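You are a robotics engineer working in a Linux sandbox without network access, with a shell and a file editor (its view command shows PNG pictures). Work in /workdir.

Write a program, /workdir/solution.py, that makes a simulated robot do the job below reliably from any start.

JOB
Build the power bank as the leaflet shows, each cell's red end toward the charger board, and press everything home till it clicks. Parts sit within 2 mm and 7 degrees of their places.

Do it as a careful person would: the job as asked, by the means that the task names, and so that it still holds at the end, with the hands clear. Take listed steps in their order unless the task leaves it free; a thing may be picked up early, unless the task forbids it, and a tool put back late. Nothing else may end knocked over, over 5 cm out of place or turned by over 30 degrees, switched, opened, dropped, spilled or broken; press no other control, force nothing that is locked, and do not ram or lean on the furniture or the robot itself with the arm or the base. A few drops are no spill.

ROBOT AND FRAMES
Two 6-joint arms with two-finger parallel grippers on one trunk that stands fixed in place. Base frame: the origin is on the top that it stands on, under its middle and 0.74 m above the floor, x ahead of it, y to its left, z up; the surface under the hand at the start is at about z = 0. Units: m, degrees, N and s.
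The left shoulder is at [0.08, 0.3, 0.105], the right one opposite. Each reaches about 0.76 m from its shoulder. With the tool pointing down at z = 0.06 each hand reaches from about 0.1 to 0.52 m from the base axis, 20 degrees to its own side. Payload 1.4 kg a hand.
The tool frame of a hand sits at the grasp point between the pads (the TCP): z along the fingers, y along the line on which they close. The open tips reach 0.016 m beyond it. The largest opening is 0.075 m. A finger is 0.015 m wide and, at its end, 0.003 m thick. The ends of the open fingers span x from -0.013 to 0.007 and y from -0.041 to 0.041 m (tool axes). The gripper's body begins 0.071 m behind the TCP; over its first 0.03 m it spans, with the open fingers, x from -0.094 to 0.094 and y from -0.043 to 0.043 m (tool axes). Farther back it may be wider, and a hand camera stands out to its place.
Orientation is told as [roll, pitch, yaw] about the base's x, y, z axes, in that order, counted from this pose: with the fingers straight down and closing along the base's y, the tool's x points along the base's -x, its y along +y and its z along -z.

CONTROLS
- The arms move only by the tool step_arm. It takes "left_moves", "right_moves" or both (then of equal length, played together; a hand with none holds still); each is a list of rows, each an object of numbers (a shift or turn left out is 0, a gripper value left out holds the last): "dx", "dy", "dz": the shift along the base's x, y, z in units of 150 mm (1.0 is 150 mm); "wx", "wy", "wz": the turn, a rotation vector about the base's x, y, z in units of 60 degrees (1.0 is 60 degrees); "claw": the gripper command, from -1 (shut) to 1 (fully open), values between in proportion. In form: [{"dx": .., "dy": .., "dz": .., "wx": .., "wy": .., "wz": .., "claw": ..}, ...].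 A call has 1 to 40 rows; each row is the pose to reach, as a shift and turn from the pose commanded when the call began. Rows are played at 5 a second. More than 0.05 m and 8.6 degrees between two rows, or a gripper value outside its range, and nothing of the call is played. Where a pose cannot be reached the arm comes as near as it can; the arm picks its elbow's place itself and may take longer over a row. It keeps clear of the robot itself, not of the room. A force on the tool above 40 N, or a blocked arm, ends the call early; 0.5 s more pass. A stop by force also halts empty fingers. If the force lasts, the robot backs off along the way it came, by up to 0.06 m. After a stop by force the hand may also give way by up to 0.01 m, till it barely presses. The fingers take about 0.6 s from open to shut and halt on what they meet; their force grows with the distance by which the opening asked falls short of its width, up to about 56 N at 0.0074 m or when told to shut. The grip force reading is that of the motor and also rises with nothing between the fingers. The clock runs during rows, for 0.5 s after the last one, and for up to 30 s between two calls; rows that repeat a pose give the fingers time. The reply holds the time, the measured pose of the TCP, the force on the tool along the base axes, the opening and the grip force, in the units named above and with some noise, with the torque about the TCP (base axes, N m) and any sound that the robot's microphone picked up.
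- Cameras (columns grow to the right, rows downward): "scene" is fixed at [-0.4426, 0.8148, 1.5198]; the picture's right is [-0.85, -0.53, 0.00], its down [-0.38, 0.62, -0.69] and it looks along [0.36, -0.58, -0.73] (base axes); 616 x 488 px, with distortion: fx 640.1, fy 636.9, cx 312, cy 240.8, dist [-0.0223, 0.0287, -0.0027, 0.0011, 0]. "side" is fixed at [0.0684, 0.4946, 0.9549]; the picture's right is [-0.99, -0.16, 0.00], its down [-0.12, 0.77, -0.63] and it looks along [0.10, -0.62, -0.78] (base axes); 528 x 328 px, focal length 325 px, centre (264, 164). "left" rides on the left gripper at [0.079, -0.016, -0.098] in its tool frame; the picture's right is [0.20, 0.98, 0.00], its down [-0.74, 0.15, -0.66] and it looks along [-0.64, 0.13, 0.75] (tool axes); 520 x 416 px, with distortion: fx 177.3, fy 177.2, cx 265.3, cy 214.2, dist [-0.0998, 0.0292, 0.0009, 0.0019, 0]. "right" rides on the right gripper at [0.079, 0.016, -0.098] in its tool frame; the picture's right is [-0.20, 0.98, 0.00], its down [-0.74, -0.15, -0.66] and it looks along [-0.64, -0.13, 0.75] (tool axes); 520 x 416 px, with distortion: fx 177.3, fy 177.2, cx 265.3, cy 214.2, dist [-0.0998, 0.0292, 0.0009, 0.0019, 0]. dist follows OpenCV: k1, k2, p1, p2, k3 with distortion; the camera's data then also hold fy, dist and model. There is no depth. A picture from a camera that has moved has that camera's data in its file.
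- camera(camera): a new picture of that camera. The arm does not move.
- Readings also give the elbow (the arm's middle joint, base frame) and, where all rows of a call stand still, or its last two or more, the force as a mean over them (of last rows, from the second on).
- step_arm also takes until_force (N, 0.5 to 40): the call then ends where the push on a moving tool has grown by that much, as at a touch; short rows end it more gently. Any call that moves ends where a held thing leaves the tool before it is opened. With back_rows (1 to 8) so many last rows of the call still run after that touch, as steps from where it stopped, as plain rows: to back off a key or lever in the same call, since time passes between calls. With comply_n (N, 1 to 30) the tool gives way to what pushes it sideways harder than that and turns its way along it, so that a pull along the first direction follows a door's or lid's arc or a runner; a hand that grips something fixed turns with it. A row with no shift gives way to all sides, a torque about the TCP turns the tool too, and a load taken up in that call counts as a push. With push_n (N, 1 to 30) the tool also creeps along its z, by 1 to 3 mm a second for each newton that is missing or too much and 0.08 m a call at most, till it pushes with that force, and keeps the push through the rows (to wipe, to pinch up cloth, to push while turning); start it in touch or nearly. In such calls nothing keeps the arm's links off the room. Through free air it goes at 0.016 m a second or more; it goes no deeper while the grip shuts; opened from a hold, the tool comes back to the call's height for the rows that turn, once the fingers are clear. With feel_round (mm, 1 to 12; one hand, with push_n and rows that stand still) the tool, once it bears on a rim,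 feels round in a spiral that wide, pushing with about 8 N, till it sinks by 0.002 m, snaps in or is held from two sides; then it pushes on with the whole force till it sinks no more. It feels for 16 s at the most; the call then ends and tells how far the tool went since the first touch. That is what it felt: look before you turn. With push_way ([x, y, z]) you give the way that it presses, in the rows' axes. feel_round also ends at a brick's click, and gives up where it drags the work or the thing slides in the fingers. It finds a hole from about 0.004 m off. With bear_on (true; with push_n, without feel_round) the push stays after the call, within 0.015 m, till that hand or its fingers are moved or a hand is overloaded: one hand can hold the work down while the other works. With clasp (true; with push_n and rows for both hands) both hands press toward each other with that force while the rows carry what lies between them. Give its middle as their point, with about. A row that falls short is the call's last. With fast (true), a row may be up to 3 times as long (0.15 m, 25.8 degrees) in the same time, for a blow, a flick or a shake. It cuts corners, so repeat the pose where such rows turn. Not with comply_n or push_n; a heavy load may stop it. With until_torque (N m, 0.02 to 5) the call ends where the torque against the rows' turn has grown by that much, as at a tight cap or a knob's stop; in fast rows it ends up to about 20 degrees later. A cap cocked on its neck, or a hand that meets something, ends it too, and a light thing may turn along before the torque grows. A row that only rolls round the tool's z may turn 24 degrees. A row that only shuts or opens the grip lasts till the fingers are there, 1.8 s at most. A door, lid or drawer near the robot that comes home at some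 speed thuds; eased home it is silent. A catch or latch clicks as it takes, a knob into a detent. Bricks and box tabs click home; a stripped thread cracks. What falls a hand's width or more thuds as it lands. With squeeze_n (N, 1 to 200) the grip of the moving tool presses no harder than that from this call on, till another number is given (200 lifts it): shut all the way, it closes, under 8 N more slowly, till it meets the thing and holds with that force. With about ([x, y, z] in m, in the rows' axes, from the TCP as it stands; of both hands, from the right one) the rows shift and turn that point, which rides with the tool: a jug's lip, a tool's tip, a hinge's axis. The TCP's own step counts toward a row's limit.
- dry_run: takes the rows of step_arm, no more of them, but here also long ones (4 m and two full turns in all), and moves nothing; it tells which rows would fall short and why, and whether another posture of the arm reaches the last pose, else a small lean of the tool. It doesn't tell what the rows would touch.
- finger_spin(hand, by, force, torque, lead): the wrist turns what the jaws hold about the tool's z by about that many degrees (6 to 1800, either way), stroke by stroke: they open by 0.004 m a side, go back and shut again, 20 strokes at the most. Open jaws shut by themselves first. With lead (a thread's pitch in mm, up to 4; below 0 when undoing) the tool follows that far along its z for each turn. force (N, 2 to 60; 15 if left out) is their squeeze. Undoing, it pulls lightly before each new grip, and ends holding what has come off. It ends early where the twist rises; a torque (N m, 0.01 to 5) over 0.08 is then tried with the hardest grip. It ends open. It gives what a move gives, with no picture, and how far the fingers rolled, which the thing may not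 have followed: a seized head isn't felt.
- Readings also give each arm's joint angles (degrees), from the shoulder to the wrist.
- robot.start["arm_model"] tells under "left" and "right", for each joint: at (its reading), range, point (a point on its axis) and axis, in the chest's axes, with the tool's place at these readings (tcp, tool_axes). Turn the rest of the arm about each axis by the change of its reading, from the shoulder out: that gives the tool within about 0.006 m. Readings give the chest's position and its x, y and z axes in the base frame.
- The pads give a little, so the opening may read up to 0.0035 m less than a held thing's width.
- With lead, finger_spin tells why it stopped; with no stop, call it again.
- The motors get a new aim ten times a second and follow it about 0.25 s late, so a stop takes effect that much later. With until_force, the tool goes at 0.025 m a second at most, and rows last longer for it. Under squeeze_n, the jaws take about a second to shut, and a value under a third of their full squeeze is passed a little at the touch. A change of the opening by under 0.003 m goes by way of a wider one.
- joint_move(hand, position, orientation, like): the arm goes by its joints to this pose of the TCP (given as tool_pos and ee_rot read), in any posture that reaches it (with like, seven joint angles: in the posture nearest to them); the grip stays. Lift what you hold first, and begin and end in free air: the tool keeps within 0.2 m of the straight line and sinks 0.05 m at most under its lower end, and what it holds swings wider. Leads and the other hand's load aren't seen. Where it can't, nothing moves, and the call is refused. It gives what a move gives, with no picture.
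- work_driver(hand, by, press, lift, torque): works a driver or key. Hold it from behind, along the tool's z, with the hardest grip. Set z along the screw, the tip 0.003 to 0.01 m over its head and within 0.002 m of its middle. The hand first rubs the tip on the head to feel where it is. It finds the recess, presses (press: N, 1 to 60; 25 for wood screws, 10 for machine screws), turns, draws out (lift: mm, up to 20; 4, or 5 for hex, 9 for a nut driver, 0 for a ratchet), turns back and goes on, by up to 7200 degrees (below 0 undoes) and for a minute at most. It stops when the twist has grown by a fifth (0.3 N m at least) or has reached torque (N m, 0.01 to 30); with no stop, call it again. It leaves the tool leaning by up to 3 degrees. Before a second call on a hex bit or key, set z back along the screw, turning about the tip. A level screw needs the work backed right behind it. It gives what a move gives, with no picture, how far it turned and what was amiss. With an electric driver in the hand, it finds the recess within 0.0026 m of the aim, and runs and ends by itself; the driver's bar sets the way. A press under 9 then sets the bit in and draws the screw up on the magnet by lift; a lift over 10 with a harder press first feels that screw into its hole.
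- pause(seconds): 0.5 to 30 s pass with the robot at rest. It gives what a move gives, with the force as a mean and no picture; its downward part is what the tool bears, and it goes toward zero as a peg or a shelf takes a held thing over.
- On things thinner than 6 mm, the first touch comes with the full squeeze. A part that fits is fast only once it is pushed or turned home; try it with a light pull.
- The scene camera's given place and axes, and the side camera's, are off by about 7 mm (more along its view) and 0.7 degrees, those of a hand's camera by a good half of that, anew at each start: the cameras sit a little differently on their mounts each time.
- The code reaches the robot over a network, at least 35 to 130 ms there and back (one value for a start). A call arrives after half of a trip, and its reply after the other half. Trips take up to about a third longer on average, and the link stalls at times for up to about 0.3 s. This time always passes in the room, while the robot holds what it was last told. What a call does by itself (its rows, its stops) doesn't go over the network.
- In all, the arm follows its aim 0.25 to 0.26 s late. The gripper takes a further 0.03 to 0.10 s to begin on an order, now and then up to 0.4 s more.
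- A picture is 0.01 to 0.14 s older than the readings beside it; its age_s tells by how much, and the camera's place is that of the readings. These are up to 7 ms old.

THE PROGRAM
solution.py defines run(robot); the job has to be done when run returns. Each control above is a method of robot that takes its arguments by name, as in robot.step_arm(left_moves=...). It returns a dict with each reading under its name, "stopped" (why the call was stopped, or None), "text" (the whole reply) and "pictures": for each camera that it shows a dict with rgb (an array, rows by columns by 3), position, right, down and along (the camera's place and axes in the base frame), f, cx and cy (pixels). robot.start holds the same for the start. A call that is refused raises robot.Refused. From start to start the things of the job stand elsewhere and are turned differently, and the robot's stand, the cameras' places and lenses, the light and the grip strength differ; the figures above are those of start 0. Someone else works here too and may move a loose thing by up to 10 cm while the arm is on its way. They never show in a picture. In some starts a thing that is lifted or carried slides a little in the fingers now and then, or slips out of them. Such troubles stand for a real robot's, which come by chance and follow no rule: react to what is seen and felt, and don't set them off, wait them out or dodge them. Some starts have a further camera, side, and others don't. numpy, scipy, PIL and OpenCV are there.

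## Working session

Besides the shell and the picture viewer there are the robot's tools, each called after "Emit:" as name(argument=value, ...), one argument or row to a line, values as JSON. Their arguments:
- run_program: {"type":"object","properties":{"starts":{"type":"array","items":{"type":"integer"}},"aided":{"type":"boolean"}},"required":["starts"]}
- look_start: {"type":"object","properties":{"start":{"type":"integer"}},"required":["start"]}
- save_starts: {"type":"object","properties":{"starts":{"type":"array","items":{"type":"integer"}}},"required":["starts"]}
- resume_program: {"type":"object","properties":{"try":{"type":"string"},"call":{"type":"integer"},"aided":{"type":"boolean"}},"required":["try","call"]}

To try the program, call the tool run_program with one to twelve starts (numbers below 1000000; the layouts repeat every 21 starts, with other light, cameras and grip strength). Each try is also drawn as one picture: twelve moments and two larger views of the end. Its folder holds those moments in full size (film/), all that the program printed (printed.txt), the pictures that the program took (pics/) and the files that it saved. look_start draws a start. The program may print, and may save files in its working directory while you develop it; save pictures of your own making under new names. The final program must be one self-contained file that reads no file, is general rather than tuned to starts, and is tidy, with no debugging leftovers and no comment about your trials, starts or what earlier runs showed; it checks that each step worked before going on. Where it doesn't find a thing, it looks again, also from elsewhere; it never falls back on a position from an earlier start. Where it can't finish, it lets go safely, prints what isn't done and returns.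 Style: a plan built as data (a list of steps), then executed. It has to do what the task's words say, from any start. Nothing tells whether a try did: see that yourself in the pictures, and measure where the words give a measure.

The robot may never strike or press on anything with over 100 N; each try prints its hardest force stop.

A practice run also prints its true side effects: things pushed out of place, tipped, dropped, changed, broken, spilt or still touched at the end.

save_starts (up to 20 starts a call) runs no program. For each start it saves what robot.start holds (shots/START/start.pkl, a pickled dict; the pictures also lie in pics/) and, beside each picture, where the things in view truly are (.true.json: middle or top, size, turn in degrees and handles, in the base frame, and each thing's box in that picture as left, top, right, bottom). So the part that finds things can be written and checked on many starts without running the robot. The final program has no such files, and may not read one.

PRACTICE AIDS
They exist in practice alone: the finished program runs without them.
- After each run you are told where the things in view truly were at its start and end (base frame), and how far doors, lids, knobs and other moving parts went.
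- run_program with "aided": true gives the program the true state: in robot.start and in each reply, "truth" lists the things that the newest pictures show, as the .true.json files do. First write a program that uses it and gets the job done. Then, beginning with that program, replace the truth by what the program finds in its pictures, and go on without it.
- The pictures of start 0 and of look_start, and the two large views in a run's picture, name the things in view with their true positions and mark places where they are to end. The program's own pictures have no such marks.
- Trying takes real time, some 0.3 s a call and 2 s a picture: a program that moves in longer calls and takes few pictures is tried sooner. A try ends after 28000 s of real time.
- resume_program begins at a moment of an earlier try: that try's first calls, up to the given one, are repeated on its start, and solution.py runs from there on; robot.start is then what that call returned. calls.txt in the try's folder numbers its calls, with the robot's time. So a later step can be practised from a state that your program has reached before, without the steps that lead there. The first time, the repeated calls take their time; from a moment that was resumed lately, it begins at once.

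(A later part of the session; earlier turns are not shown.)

View /workdir/runs/004_start4/film.png

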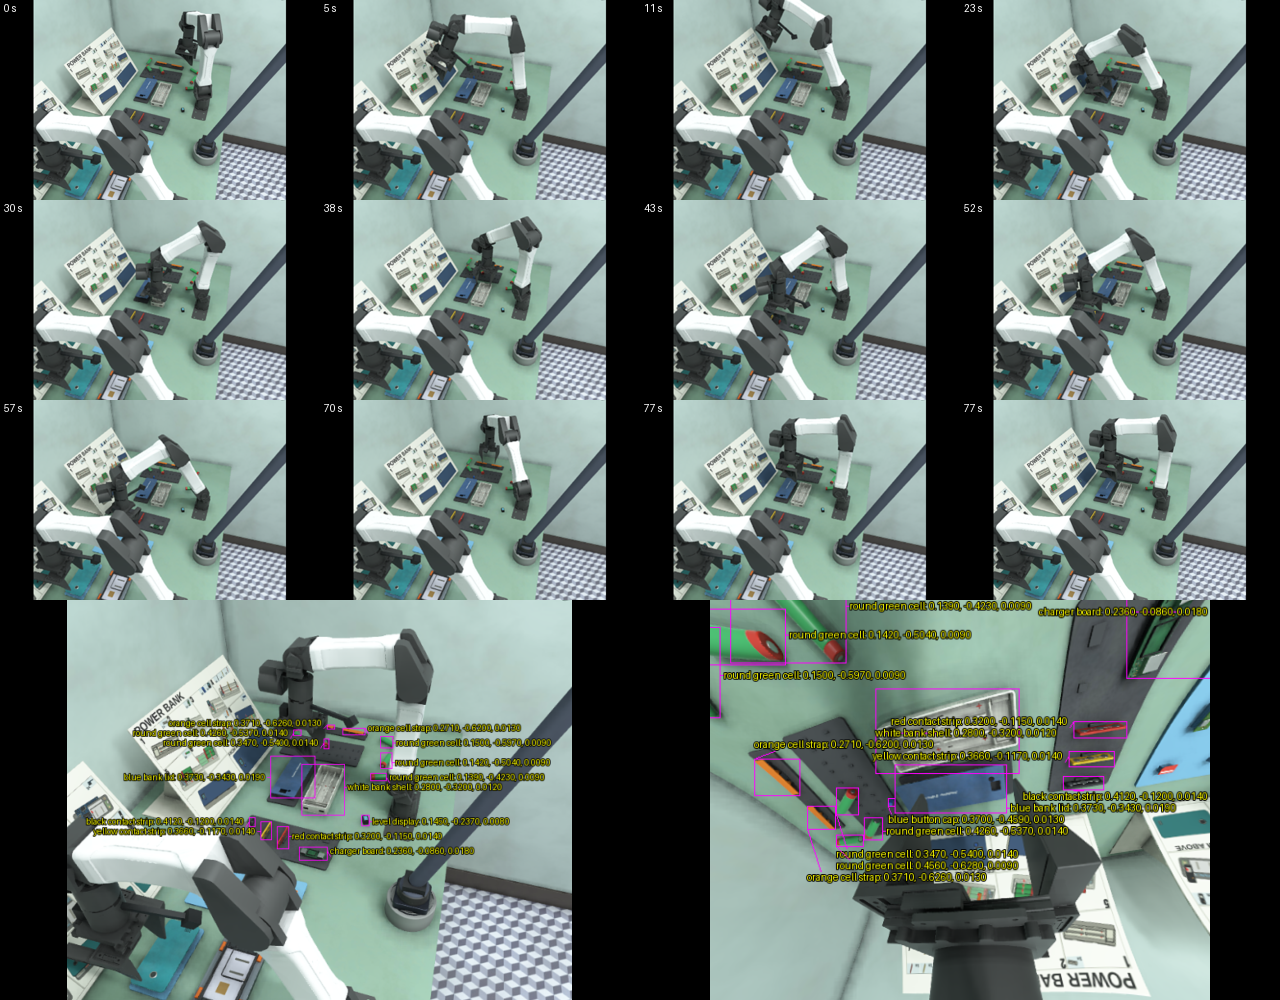

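```bash
cd /workdir; cat > w/util.py <<'EOF'
import pickle, cv2, numpy as np
def sheet(ims, cols, path, scale=1, labels=None):
    ims=[cv2.resize(np.ascontiguousarray(i),None,fx=scale,fy=scale,interpolation=cv2.INTER_CUBIC) if scale!=1 else i.copy() for i in ims]
    h=max(i.shape[0] for i in ims); w=max(i.shape[1] for i in ims)
    rows=(len(ims)+cols-1)//cols
    out=np.zeros((rows*h,cols*w,3),np.uint8)
    for k,i in enumerate(ims):
        y,x=k//cols*h,k%cols*w
        out[y:y+i.shape[0],x:x+i.shape[1]]=i
        cv2.putText(out,str(labels[k] if labels is not None else k),(x+3,y+14),0,0.5,(255,255,0),1,cv2.LINE_AA)
    cv2.imwrite(path,out[...,::-1])
EOF
python3 -c "
import sys; sys.path.insert(0,'w')
from util import *
L=pickle.load(open('runs/004_start4/log.pkl','rb'))
ims=[l[2]['pictures']['right']['rgb'] for l in L]
print(len(ims))
sheet([i[::-1,::-1][100:] for i in ims[1:4]]+[i[::-1,::-1][100:] for i in ims[4:7]],3,'w/a.png',1.2)
sheet(ims[7:13],3,'w/b.png',1.2,range(7,13))
"; grep -n -B2 -A2 blocked runs/004_start4/calls.txt | cut -c1-400; head -5 runs/004_start4/calls.txt | cut -c1-300
```

```text
31
1 2.4 s step_arm
2 2.4 s camera
3 5.2 s step_arm
4 5.2 s camera
5 7.0 s step_arm
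```

View /workdir/w/a.png

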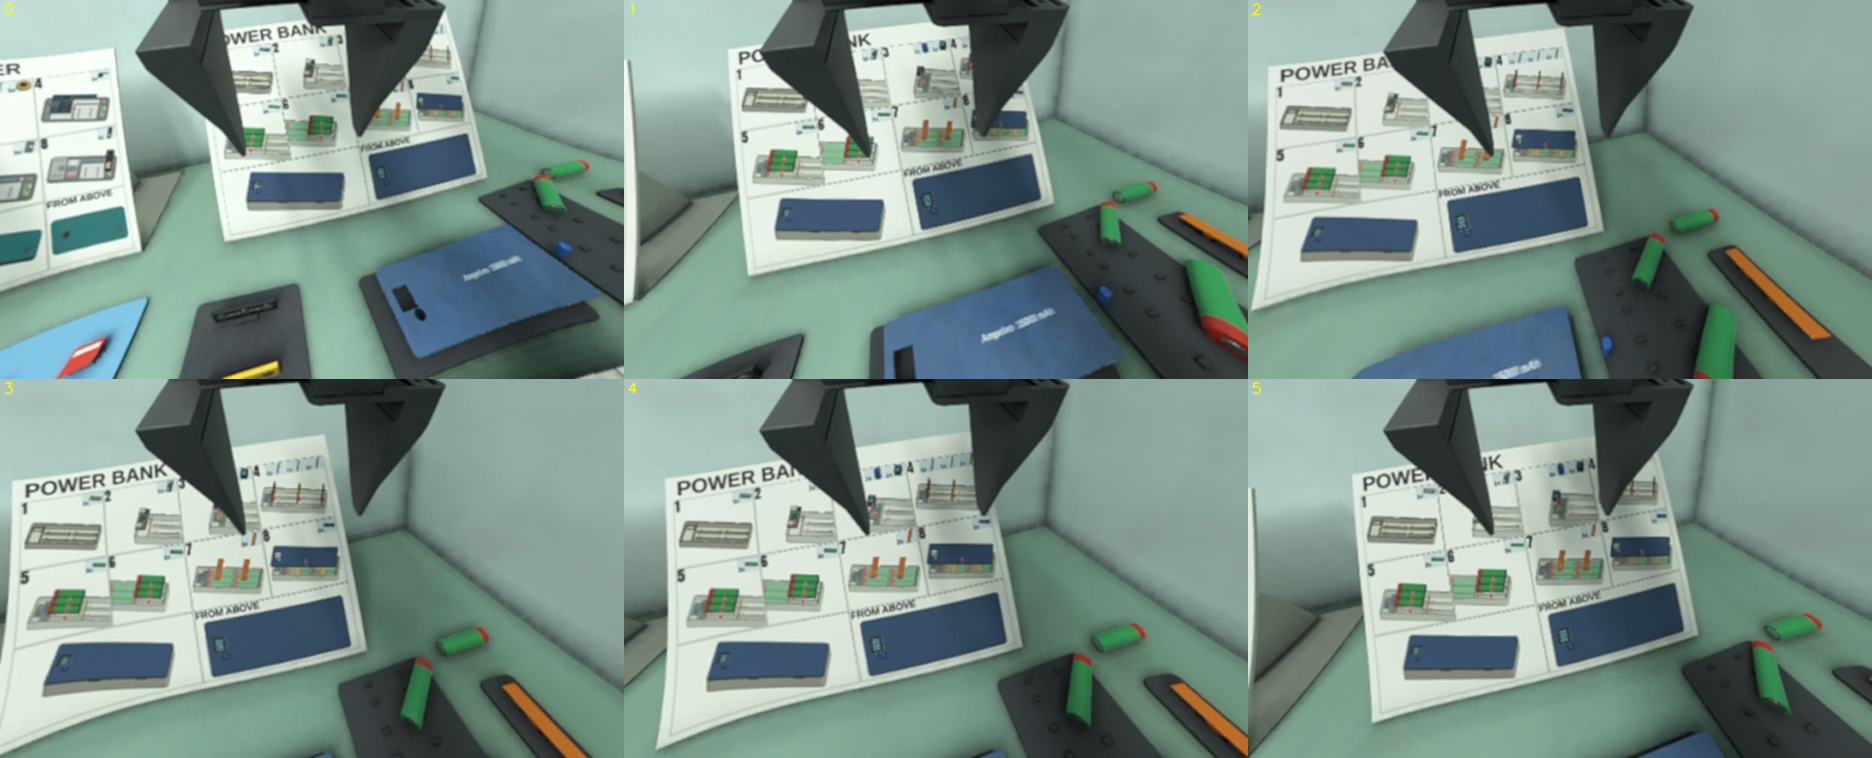

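View /workdir/w/b.png

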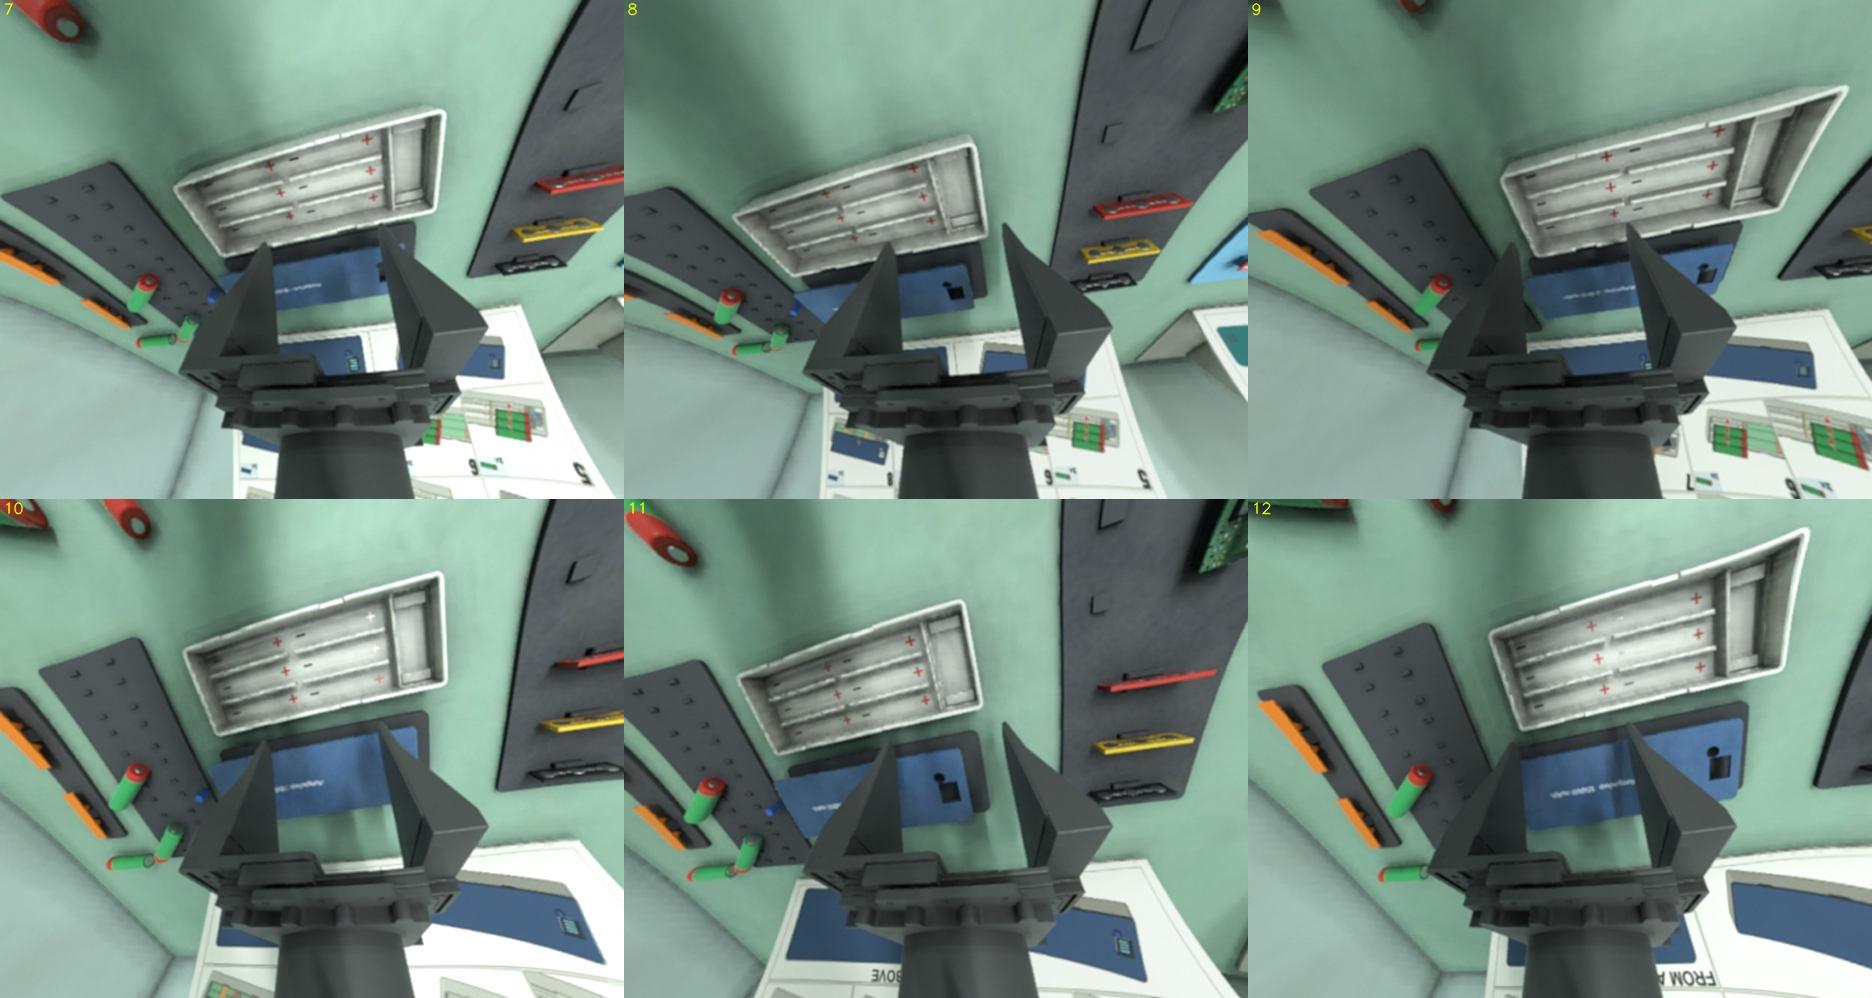

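```bash
cd /workdir; python3 -c "
import sys; sys.path.insert(0,'w')
from util import *
L=pickle.load(open('runs/004_start4/log.pkl','rb'))
ims=[l[2]['pictures']['right']['rgb'] for l in L]
sheet([ims[k][20:260,100:420] for k in (13,14,16,17,19,20)],3,'w/a.png',2,(13,14,16,17,19,20))
sheet([ims[k][20:260,100:420] for k in (21,22,23,24,25,27)],3,'w/b.png',2,(21,22,23,24,25,27))
"; grep -n -B8 -A2 blocked runs/004_start4/printed.txt | cut -c1-400 | head -0
```

```text
(no output)
```

View /workdir/w/a.png

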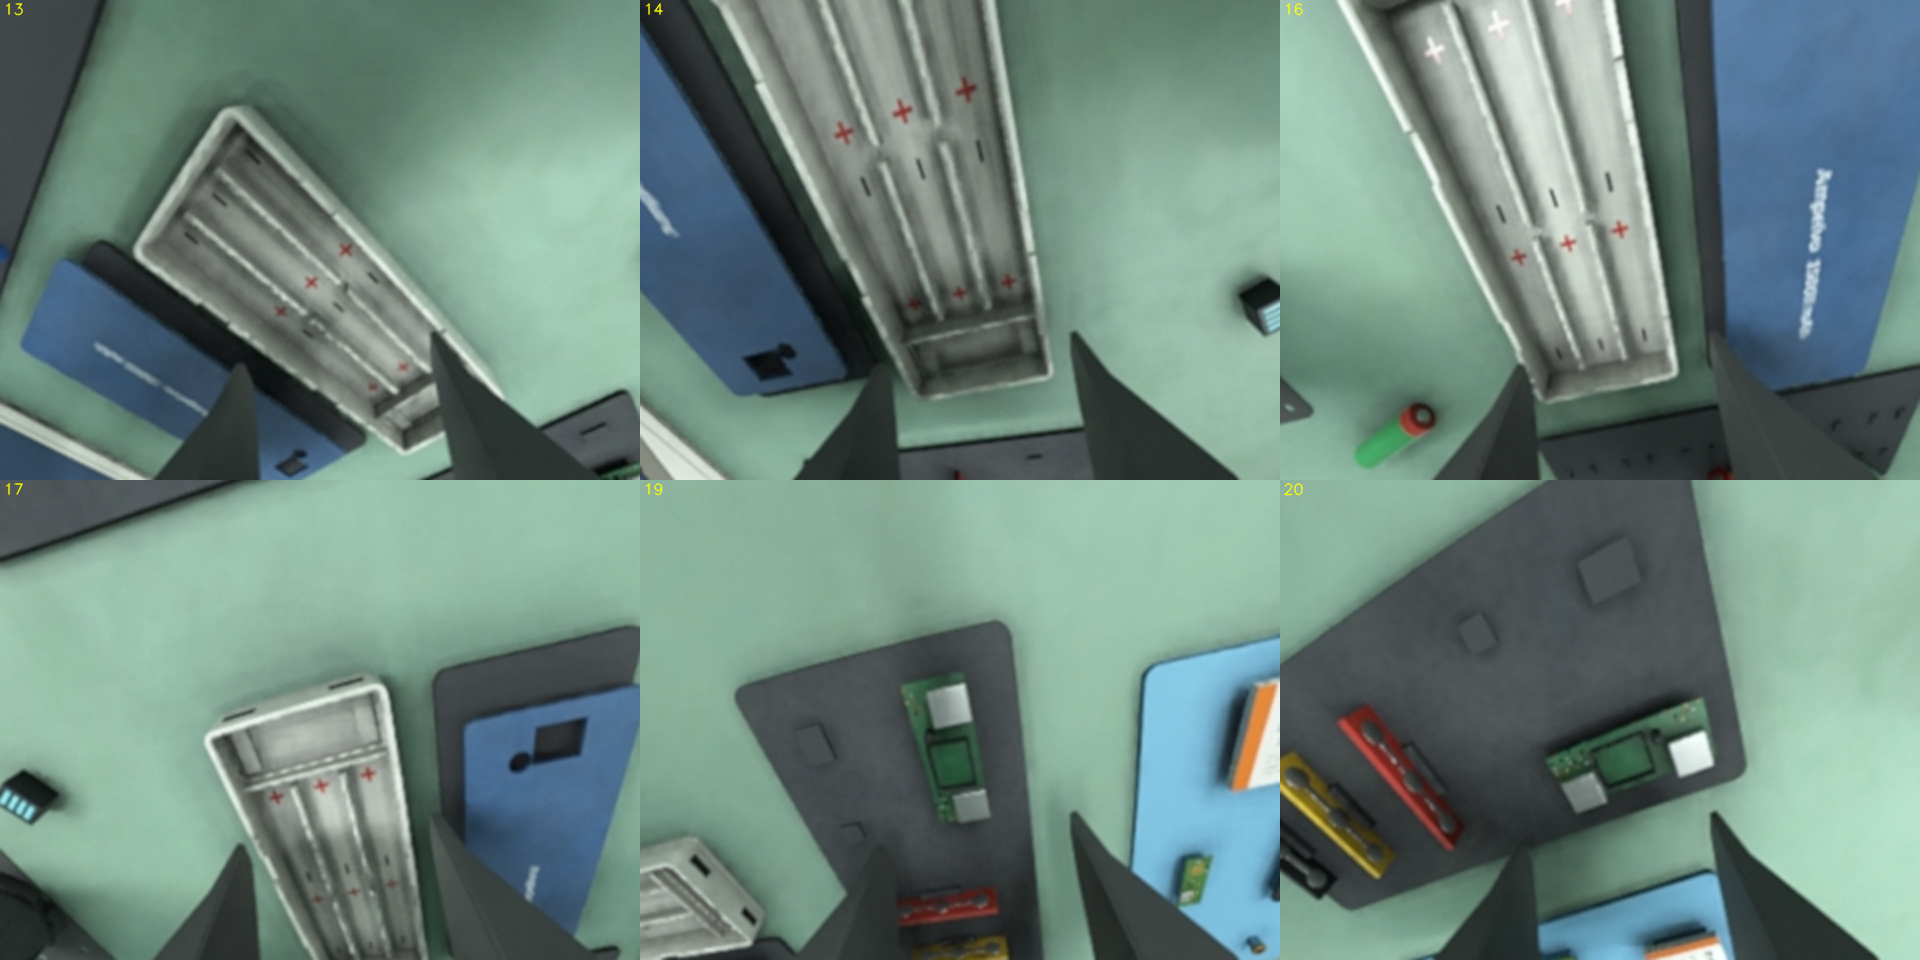

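View /workdir/w/b.png

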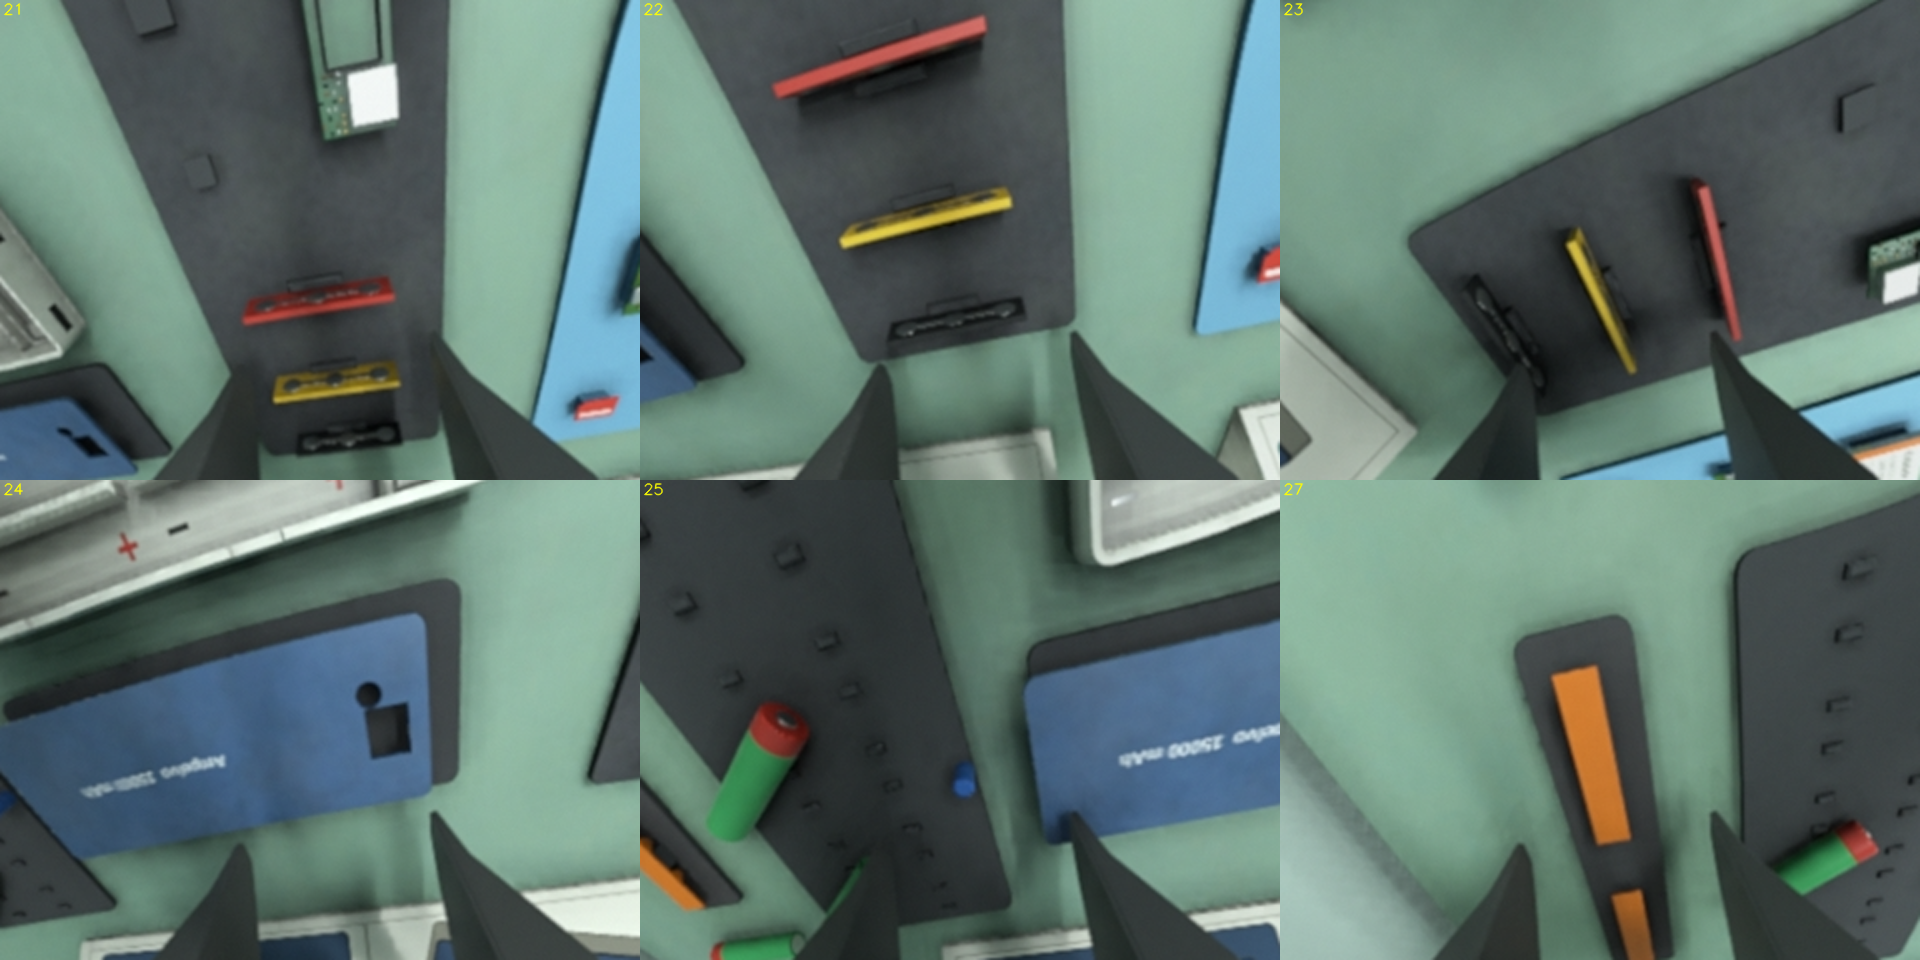

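```bash
cd /workdir; ls runs/004_start4/film; python3 -c "
import sys; sys.path.insert(0,'w')
from util import *
L=pickle.load(open('runs/004_start4/log.pkl','rb'))
for k in (27,28,29,30): print('\n'.join(l for l in L[k][1]['text'].split('\n') if not l.startswith(('left','chest'))),'\n')
ims=[l[2]['pictures']['right']['rgb'] for l in L]
sheet([ims[k] for k in (28,29,30)],3,'w/a.png',1,(28,29,30))
"
```

```text
00_0s.png
01_5s.png
02_11s.png
03_23s.png
04_30s.png
05_38s.png
06_43s.png
07_52s.png
08_57s.png
09_70s.png
10_77s.png
11_77s.png
t: 66.3
right_tool_pos: [0.3003, -0.6191, 0.0379]
right_ee_rot: [0.8, 0.5, 0.0]
right_force: [1.5, -0.8, 0.7]
right_torque: [-0.01, 0.01, 0.0]
right_width: 0.0748
right_finger_force: 0.1
right_joint angles: [-48.4, 37.8, 0.0, 74.2, 69.0, 89.8, -48.4]
right_elbow: [0.1776, -0.4348, 0.3135]
right joints allow a turn about the tool's z of: [170.0, -70.0] 

t: 70.0
right_tool_pos: [0.3166, -0.6094, 0.0504]
right_ee_rot: [-1.2, 2.3, -75.0]
right_force: [1.1, 4.6, 0.6]
right_torque: [0.18, 0.12, 0.0]
right_width: 0.0748
right_finger_force: 0.1
right_joint angles: [-52.6, 43.3, 0.0, 62.4, 76.9, 90.2, 22.4]
right_elbow: [0.1809, -0.4596, 0.2982]
right joints allow a turn about the tool's z of: [90.0, -140.0]
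the right forearm leant on something, up to 15 N 

t: 71.1
right_tool_pos: [0.302, -0.6094, 0.0447]
right_ee_rot: [-0.8, 1.4, -71.8]
right_force: [-0.5, 2.6, -0.9]
right_torque: [0.02, 0.01, 0.01]
right_width: 0.0748
right_finger_force: 0.0
right_joint angles: [-53.8, 40.1, 0.0, 69.0, 72.5, 90.3, 18.0]
right_elbow: [0.1714, -0.4507, 0.3089]
right joints allow a turn about the tool's z of: [100.0, -140.0]
the right forearm leant on something, up to 15 N
stops so far: 1
stopped in row 3 (right hand): the arm was blocked; the commanded pose is now the measured one 

t: 74.5
right_tool_pos: [0.2158, -0.3391, 0.0407]
right_ee_rot: [0.3, -0.1, 6.6]
right_force: [1.5, -0.3, -0.5]
right_torque: [-0.06, -0.05, -0.01]
right_width: 0.0748
right_finger_force: 0.1
right_joint angles: [-10.0, -12.4, 0.0, 135.1, 57.2, 89.7, -16.6]
right_elbow: [0.0227, -0.2917, 0.3635]
right hand out of reach, approached as far as the arm can: row 14 (row 14: the arm would meet the robot's body; short by 0.014 m and 4.0 degrees)
right joints allow a turn about the tool's z of: [0.0, -100.0]
stops so far: 1 
```

View /workdir/w/a.png

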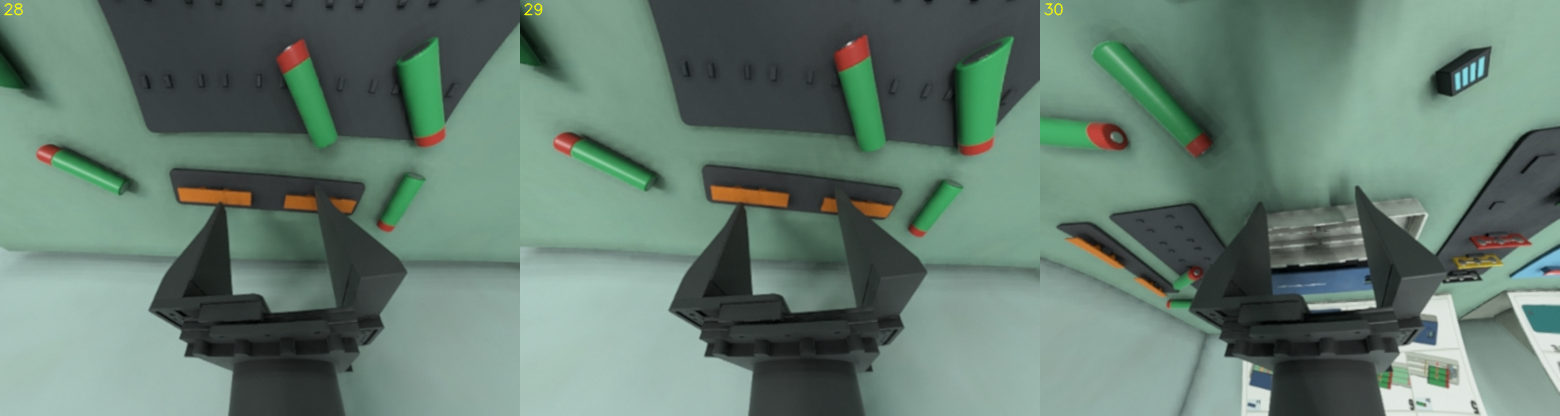

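```bash
cd /workdir; mkdir -p src
cat > w/base.py <<'EOF'
import numpy as np, pickle, time, cv2
from scipy.spatial.transform import Rotation as Rot
R0 = np.diag([-1.,1,-1])
def T_(p=(0,0,0),R=None):
    T=np.eye(4); T[:3,3]=p
    if R is not None: T[:3,:3]=R
    return T
def rot_of(rpy): return Rot.from_euler('xyz', rpy, degrees=True).as_matrix() @ R0
def pose(p,rpy): return T_(p,rot_of(rpy))
def rpy_of(T): return Rot.from_matrix(T[:3,:3]@R0).as_euler('xyz',degrees=True)
def expm(w): return cv2.Rodrigues(np.asarray(w,float))[0]
def logm(R): return Rot.from_matrix(R).as_rotvec()
def inv(T):
    o=np.eye(4); o[:3,:3]=T[:3,:3].T; o[:3,3]=-T[:3,:3].T@T[:3,3]; return o
def tf(T,P): return np.asarray(P,float)@T[:3,:3].T+T[:3,3]
def ortho(R):
    u,_,v=np.linalg.svd(R); return u@v
def camT(p): return T_(p['position'],ortho(np.array([p['right'],p['down'],p['along']]).T))
def toolT(r,h='right'): return pose(r[h+'_tool_pos'],r[h+'_ee_rot'])
J=[0,1,3,4,5,6]
class Kin:
    def __init__(s,start,h='right'):
        m=start['arm_model'][h]
        s.q0=np.radians(np.array(m['at'])[J]); s.pt=np.array(m['point'])[J]+np.array(start['chest position']); ax=np.array(m['axis'])[J]
        s.ax=ax/np.linalg.norm(ax,axis=1)[:,None]; s.lim=np.radians(np.array(m['range'])[J])
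        s.T0=T_(np.array(m['tcp'])+start['chest position'],ortho(np.array(m['tool_axes']).T))
    def fk(s,q,jac=False):
        T=np.eye(4); A=[];P=[]
        for a,p,d in zip(s.ax,s.pt,q-s.q0):
            A.append(T[:3,:3]@a); P.append(tf(T,p))
            R=expm(a*d); T=T@T_(p-R@p,R)
        T=T@s.T0
        if not jac: return T
        A=np.array(A);P=np.array(P)
        return T,np.vstack([np.cross(A,T[:3,3]-P).T,A.T]),P
    def ik(s,T,q):
        q=np.array(q,float)
        for i in range(30):
            F,Jm,_=s.fk(q,True)
            e=np.r_[T[:3,3]-F[:3,3],logm(T[:3,:3]@F[:3,:3].T)]
            if np.abs(e).max()<1e-7: break
            d=np.linalg.solve(Jm.T@Jm+1e-8*np.eye(6),Jm.T@e); q+=d*min(1,0.5/np.abs(d).max())
        return q
def project(pic,Pc):
    z=np.maximum(Pc[...,2],1e-4); x=Pc[...,0]/z; y=Pc[...,1]/z
    k1,k2,p1,p2,k3=pic.get('dist',(0,0,0,0,0)); r2=x*x+y*y; g=1+r2*(k1+r2*(k2+r2*k3))
    return np.stack([pic['f']*(x*g+2*p1*x*y+p2*(r2+2*x*x))+pic['cx'],pic.get('fy',pic['f'])*(y*g+p1*(r2+2*y*y)+2*p2*x*y)+pic['cy']],-1)
def rays(pic,uv):
    uv=np.asarray(uv,float); xd=(uv[...,0]-pic['cx'])/pic['f']; yd=(uv[...,1]-pic['cy'])/pic.get('fy',pic['f'])
    k1,k2,p1,p2,k3=pic.get('dist',(0,0,0,0,0)); x,y=xd,yd
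    for _ in range(25):
        r2=x*x+y*y; g=1+r2*(k1+r2*(k2+r2*k3))
        x,y=0.3*x+0.7*(xd-2*p1*x*y-p2*(r2+2*x*x))/g,0.3*y+0.7*(yd-p1*(r2+2*y*y)-2*p2*x*y)/g
    return np.stack([x,y,np.ones_like(x)],-1)
class Arm:
    def __init__(s,robot,h='right'):
        s.robot=robot; s.h=h; s.r=robot.start; s.cmd=toolT(s.r,h); s.kin=Kin(robot.start,h); s.log=[]; s.moves=[]
    @property
    def T(s): return toolT(s.r,s.h)
    def play(s,Ts,claw=None,**kw):
        rows=[]
        for T in Ts:
            a=(T[:3,3]-s.cmd[:3,3])/0.15; b=np.degrees(logm(T[:3,:3]@s.cmd[:3,:3].T))/60
            row=dict(dx=a[0],dy=a[1],dz=a[2],wx=b[0],wy=b[1],wz=b[2])
            if claw is not None: row['claw']=claw
            rows.append({k:float(v) for k,v in row.items()})
        s.r=r=s.robot.step_arm(**{s.h+'_moves':rows},**kw)
        bad=r['stopped'] or 'out of reach' in r['text']
        s.cmd=s.T if bad else Ts[-1].copy()
        extra=[l for l in r['text'].split('\n') if not l.startswith(('left_','right_','chest','t:','right joints','left joints','stops so far'))]
        if extra: print('   !',extra)
        s.moves.append((Ts[-1].copy(),{k:v for k,v in r.items() if k!='pictures'}))
        return r
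    def line(s,T,step=0.025,turn=6,T0=None):
        T0=s.cmd if T0 is None else T0
        d=T[:3,3]-T0[:3,3]; w=logm(T[:3,:3]@T0[:3,:3].T)
        n=int(max(1,np.ceil(np.linalg.norm(d)/step),np.ceil(np.degrees(np.linalg.norm(w))/turn)))
        return [T_(T0[:3,3]+d*i/n,expm(w*i/n)@T0[:3,:3]) for i in range(1,n+1)]
    def go(s,T,claw=None,step=0.025,hold=1,**kw):
        Ts=s.line(T,step)+[T]*hold
        while len(Ts)>40:
            s.play(Ts[:36],claw,**kw); Ts=Ts[36:]
        return s.play(Ts,claw,**kw)
    def snap(s,name='',cam=None):
        cam=cam or s.h
        r=s.robot.camera(camera=cam)
        e=dict(name=name,r={k:v for k,v in s.r.items() if k!='pictures'},pic=r['pictures'][cam],truth=r.get('truth'),cmd=s.cmd.copy())
        s.log.append(e); return e
    def save(s): pickle.dump(dict(log=s.log,moves=s.moves,start={k:v for k,v in s.robot.start.items()}),open('log.pkl','wb'))
EOF
cat > solution.py <<'EOF'
import sys; sys.path.insert(0,'/workdir/w')
from base import *
def run(robot):
    a=Arm(robot)
    CAM=np.array([0.079,0.016,-0.098])
    def look(c,rpy,name):
        R=rot_of(rpy); T=T_(np.array(c)-R@CAM,R)
        a.go(T,hold=2); e=a.snap(name); print(name,c,rpy,a.r['right_tool_pos'],a.r['right_ee_rot'])
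    try:
        a.go(pose([0.3,-0.32,0.12],[0,0,0]))
        for c in (1,0.6,0.2,-0.2,-0.6,-1,1):
            a.go(a.cmd,claw=c,hold=5); a.snap('finger'); print(c,a.r['right_width'],a.r['right_finger_force'])
        for y in (-0.40,-0.36,-0.32,-0.28,-0.24):
            look([0.235,y,0.085],[0,-35,0],'shell')
        for y in (-0.24,-0.28,-0.32,-0.36,-0.40):
            look([0.275,y,0.125],[0,-10,0],'shell')
        for c,rpy in [([0.26,-0.38,0.085],[0,-35,60]),([0.28,-0.33,0.085],[0,-35,70]),([0.27,-0.29,0.085],[0,-35,70]),([0.28,-0.26,0.125],[0,-10,80]),([0.28,-0.32,0.125],[0,-10,80]),([0.28,-0.39,0.125],[0,-10,80]),
              ([0.25,-0.32,0.14],[0,0,0]),([0.26,-0.32,0.125],[0,-10,-70]),([0.28,-0.38,0.125],[0,-10,-80]),([0.28,-0.34,0.085],[0,-35,-70]),([0.28,-0.27,0.085],[0,-35,-70]),([0.28,-0.21,0.085],[0,-35,-60]),([0.27,-0.23,0.125],[0,-10,-70])]:
            look(c,rpy,'shell')
        look([0.25,-0.2,0.14],[0,0,0],'shell')
        for c,rpy in [([0.18,-0.086,0.085],[0,-35,0]),([0.2,-0.12,0.085],[0,-35,45]),([0.236,-0.13,0.085],[0,-35,80]),([0.236,-0.09,0.12],[0,-10,80]),([0.22,-0.086,0.12],[0,-10,0]),([0.21,-0.05,0.085],[0,-35,-20]),([0.27,-0.11,0.085],[0,-35,0]),([0.32,-0.12,0.085],[0,-35,0]),([0.3,-0.17,0.085],[0,-35,50]),([0.36,-0.17,0.085],[0,-35,70])]:
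            look(c,rpy,'board')
        look([0.25,-0.25,0.14],[0,0,0],'shell')
        a.go(pose([0.34,-0.32,0.06],[0,0,0]),hold=3); a.snap('fric')
        q0=a.kin.ik(a.cmd,a.kin.q0*0+np.radians([0,20,0,95,60,90,0])[J])
        for j in range(6):
            amp=[0.25,0.25,0.25,0.5,0.5,0.5][j]
            for k in [1,2,3,4,5,6,5,4,3,2,1,0,-1,-2,-3,-4,-5,-6,-4,-2,0]:
                q=q0.copy(); q[j]+=np.radians(amp*k)
                a.go(a.kin.fk(q),hold=0); a.snap('fric%d'%j)
    finally:
        a.save()
EOF
```

```text
(no output)
```

Emit:
run_program(
  starts=[4],
  aided=true,
)

```text
start 4: the program ran to its end; ended at 194 s after 339 calls; force stops 0; side effects: none; picture: runs/005_start4/film.png
truly, at the start (base frame, m): white bank shell middle [0.28, -0.32, 0.012], turned -90.0 degrees; red contact strip middle [0.32, -0.115, 0.014], turned -3.0 degrees; yellow contact strip middle [0.366, -0.117, 0.014], turned -3.0 degrees; black contact strip middle [0.412, -0.12, 0.014], turned -3.0 degrees; charger board middle [0.236, -0.086, 0.018], turned -93.0 degrees; level display middle [0.145, -0.237, 0.008], turned -154.0 degrees; blue button cap middle [0.37, -0.459, 0.013], turned -122.0 degrees; round green cell middle [0.346, -0.541, 0.014], turned -59.0 degrees; round green cell middle [0.15, -0.597, 0.009], turned -33.0 degrees; round green cell middle [0.139, -0.423, 0.009], turned -158.0 degrees; round green cell middle [0.142, -0.504, 0.009], turned -101.0 degrees; round green cell middle [0.456, -0.628, 0.009], turned 88.0 degrees; round green cell middle [0.426, -0.537, 0.014], turned 130.0 degrees; orange cell strap middle [0.271, -0.62, 0.013], turned -93.0 degrees; orange cell strap middle [0.371, -0.626, 0.013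], turned -93.0 degrees; blue bank lid middle [0.373, -0.343, 0.019], turned -91.0 degrees
truly, at the end (base frame, m): white bank shell middle [0.224, -0.304, 0.012], turned -86.0 degrees; red contact strip middle [0.322, -0.115, 0.014], turned -3.0 degrees; yellow contact strip middle [0.366, -0.117, 0.014], turned -3.0 degrees; black contact strip middle [0.412, -0.12, 0.014], turned -3.0 degrees; charger board middle [0.236, -0.086, 0.018], turned -93.0 degrees; level display middle [0.145, -0.237, 0.008], turned -154.0 degrees; blue button cap middle [0.37, -0.459, 0.013], turned -122.0 degrees; round green cell middle [0.346, -0.541, 0.014], turned -59.0 degrees; round green cell middle [0.15, -0.597, 0.009], turned -33.0 degrees; round green cell middle [0.139, -0.423, 0.009], turned -158.0 degrees; round green cell middle [0.142, -0.504, 0.009], turned -101.0 degrees; round green cell middle [0.456, -0.628, 0.009], turned 88.0 degrees; round green cell middle [0.426, -0.537, 0.014], turned 130.0 degrees; orange cell strap middle [0.271, -0.62, 0.013], turned -93.0 degrees; orange cell strap middle [0.371, -0.626, 0.013], turned -93.0 degrees; blue bank lid middle [0.373, -0.343, 0.019], turned -91.0 degrees
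683, -0.2563, 0.0423] [-0.3, -10.3, -0.2]
shell [0.275, -0.28, 0.125] [0, -10, 0] [0.3709, -0.2949, 0.0427] [-0.4, -10.2, -0.3]
shell [0.275, -0.32, 0.125] [0, -10, 0] [0.369, -0.3343, 0.0424] [-0.5, -10.1, -0.3]
shell [0.275, -0.36, 0.125] [0, -10, 0] [0.3686, -0.375, 0.0417] [-0.5, -10.0, -0.2]
shell [0.275, -0.4, 0.125] [0, -10, 0] [0.3682, -0.4148, 0.0426] [-0.5, -10.1, -0.2]
shell [0.26, -0.38, 0.085] [0, -35, 60] [0.3355, -0.2857, 0.0493] [0.1, -34.4, 59.1]
shell [0.28, -0.33, 0.085] [0, -35, 70] [0.3311, -0.2221, 0.0477] [0.8, -34.8, 69.7]
shell [0.27, -0.29, 0.085] [0, -35, 70] [0.3281, -0.1824, 0.0502] [0.6, -34.9, 69.9]
shell [0.28, -0.26, 0.125] [0, -10, 80] [0.3108, -0.1701, 0.0416] [0.1, -10.3, 80.3]
shell [0.28, -0.32, 0.125] [0, -10, 80] [0.3159, -0.2283, 0.0426] [-0.4, -9.7, 79.8]
shell [0.28, -0.39, 0.125] [0, -10, 80] [0.3143, -0.3006, 0.0415] [-0.3, -9.5, 79.8]
shell [0.25, -0.32, 0.14] [0, 0, 0] [0.3277, -0.3339, 0.0419] [0.5, -0.2, 0.6]
shell [0.26, -0.32, 0.125] [0, -10, -70] [0.2787, -0.4126, 0.0429] [-0.1, -9.4, -69.2]
shell [0.28, -0.38, 0.125] [0, -10, -80] [0.2784, -0.4726, 0.0428] [-0.1, -9.7, -79.7]
shell [0.28, -0.34, 0.085] [0, -35, -70] [0.3071, -0.4595, 0.0492] [0.1, -34.3, -70.0]
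shell [0.28, -0.27, 0.085] [0, -35, -70] [0.3104, -0.3886, 0.0501] [0.7, -34.7, -70.1]
shell [0.28, -0.21, 0.085] [0, -35, -60] [0.3241, -0.3224, 0.0472] [0.1, -34.5, -59.8]
shell [0.27, -0.23, 0.125] [0, -10, -70] [0.2865, -0.3243, 0.0412] [0.3, -10.8, -70.0]
shell [0.25, -0.2, 0.14] [0, 0, 0] [0.3285, -0.2183, 0.0417] [-0.3, -0.4, -0.9]
board [0.18, -0.086, 0.085] [0, -35, 0] [0.2995, -0.1021, 0.0484] [0.1, -34.2, 0.4]
board [0.2, -0.12, 0.085] [0, -35, 45] [0.2932, -0.0495, 0.0476] [-0.1, -34.2, 44.9]
board [0.236, -0.13, 0.085] [0, -35, 80] [0.2734, -0.0152, 0.0494] [-0.2, -34.9, 79.3]
board [0.236, -0.09, 0.12] [0, -10, 80] [0.2675, -0.0015, 0.0379] [0.2, -10.3, 80.1]
board [0.22, -0.086, 0.12] [0, -10, 0] [0.3148, -0.0983, 0.0351] [0.3, -9.5, 0.8]
board [0.21, -0.05, 0.085] [0, -35, -20] [0.3181, -0.1063, 0.048] [-0.6, -34.3, -19.3]
board [0.27, -0.11, 0.085] [0, -35, 0] [0.3871, -0.129, 0.0495] [-0.6, -34.7, 0.0]
board [0.32, -0.12, 0.085] [0, -35, 0] [0.4374, -0.1391, 0.0485] [-0.5, -34.8, -0.2]
board [0.3, -0.17, 0.085] [0, -35, 50] [0.3935, -0.088, 0.0488] [0.0, -35.1, 49.2]
board [0.36, -0.17, 0.085] [0, -35, 70] [0.4146, -0.0633, 0.0509] [-0.6, -35.2, 70.0]
shell [0.25, -0.25, 0.14] [0, 0, 0] [0.3324, -0.2641, 0.0436] [0.7, -0.9, 0.8]
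```

```bash
cd /workdir; python3 -c "
import sys; sys.path.insert(0,'w')
from util import *
D=pickle.load(open('runs/005_start4/log.pkl','rb')); L=D['log']
last=None
for k,l in enumerate(L):
    t=[(x['centre'],x['yaw']) for x in l['truth'] if 'shell' in x['name']]
    if t!=last: print(k,l['name'],t,l['r']['t'])
    last=t
print(L[10]['truth'][0])
ims=[l['pic']['rgb'] for l in L]
ks=(7,9,11,18,19,27)
sheet([ims[k][0:240,40:480] for k in ks],2,'w/a.png',2,ks)
"; head -20 runs/005_start4/printed.txt
```

```text
0 finger [([0.28, -0.32, 0.012], -90.0)] 4.7
7 shell [([0.224, -0.305, 0.012], -86.0)] 19.2
30 shell [([0.224, -0.304, 0.012], -86.0)] 63.4
{'name': 'white bank shell', 'centre': [0.224, -0.305, 0.012], 'size': [0.178, 0.068, 0.024], 'yaw': -86.0, 'tilt': 0, 'foot_top_z': [0.0, 0.024]}
1 0.0748 0.1
0.6 0.0601 0.0
0.2 0.045 0.1
-0.2 0.0303 0.1
-0.6 0.0149 0.0
-1 0.0003 39.6
1 0.0749 0.1
shell [0.235, -0.4, 0.085] [0, -35, 0] [0.3563, -0.4157, 0.0496] [0.0, -34.2, -0.4]
shell [0.235, -0.36, 0.085] [0, -35, 0] [0.3569, -0.3762, 0.0496] [0.2, -34.5, 0.3]
shell [0.235, -0.32, 0.085] [0, -35, 0] [0.3566, -0.336, 0.0512] [0.2, -34.4, 0.3]
shell [0.235, -0.28, 0.085] [0, -35, 0] [0.357, -0.2965, 0.0494] [0.1, -34.4, 0.3]
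shell [0.235, -0.24, 0.085] [0, -35, 0] [0.3547, -0.2562, 0.0493] [0.1, -34.7, 0.4]
shell [0.275, -0.24, 0.125] [0, -10, 0] [0.3683, -0.2563, 0.0423] [-0.3, -10.3, -0.2]
shell [0.275, -0.28, 0.125] [0, -10, 0] [0.3709, -0.2949, 0.0427] [-0.4, -10.2, -0.3]
shell [0.275, -0.32, 0.125] [0, -10, 0] [0.369, -0.3343, 0.0424] [-0.5, -10.1, -0.3]
shell [0.275, -0.36, 0.125] [0, -10, 0] [0.3686, -0.375, 0.0417] [-0.5, -10.0, -0.2]
shell [0.275, -0.4, 0.125] [0, -10, 0] [0.3682, -0.4148, 0.0426] [-0.5, -10.1, -0.2]
shell [0.26, -0.38, 0.085] [0, -35, 60] [0.3355, -0.2857, 0.0493] [0.1, -34.4, 59.1]
shell [0.28, -0.33, 0.085] [0, -35, 70] [0.3311, -0.2221, 0.0477] [0.8, -34.8, 69.7]
shell [0.27, -0.29, 0.085] [0, -35, 70] [0.3281, -0.1824, 0.0502] [0.6, -34.9, 69.9]
```

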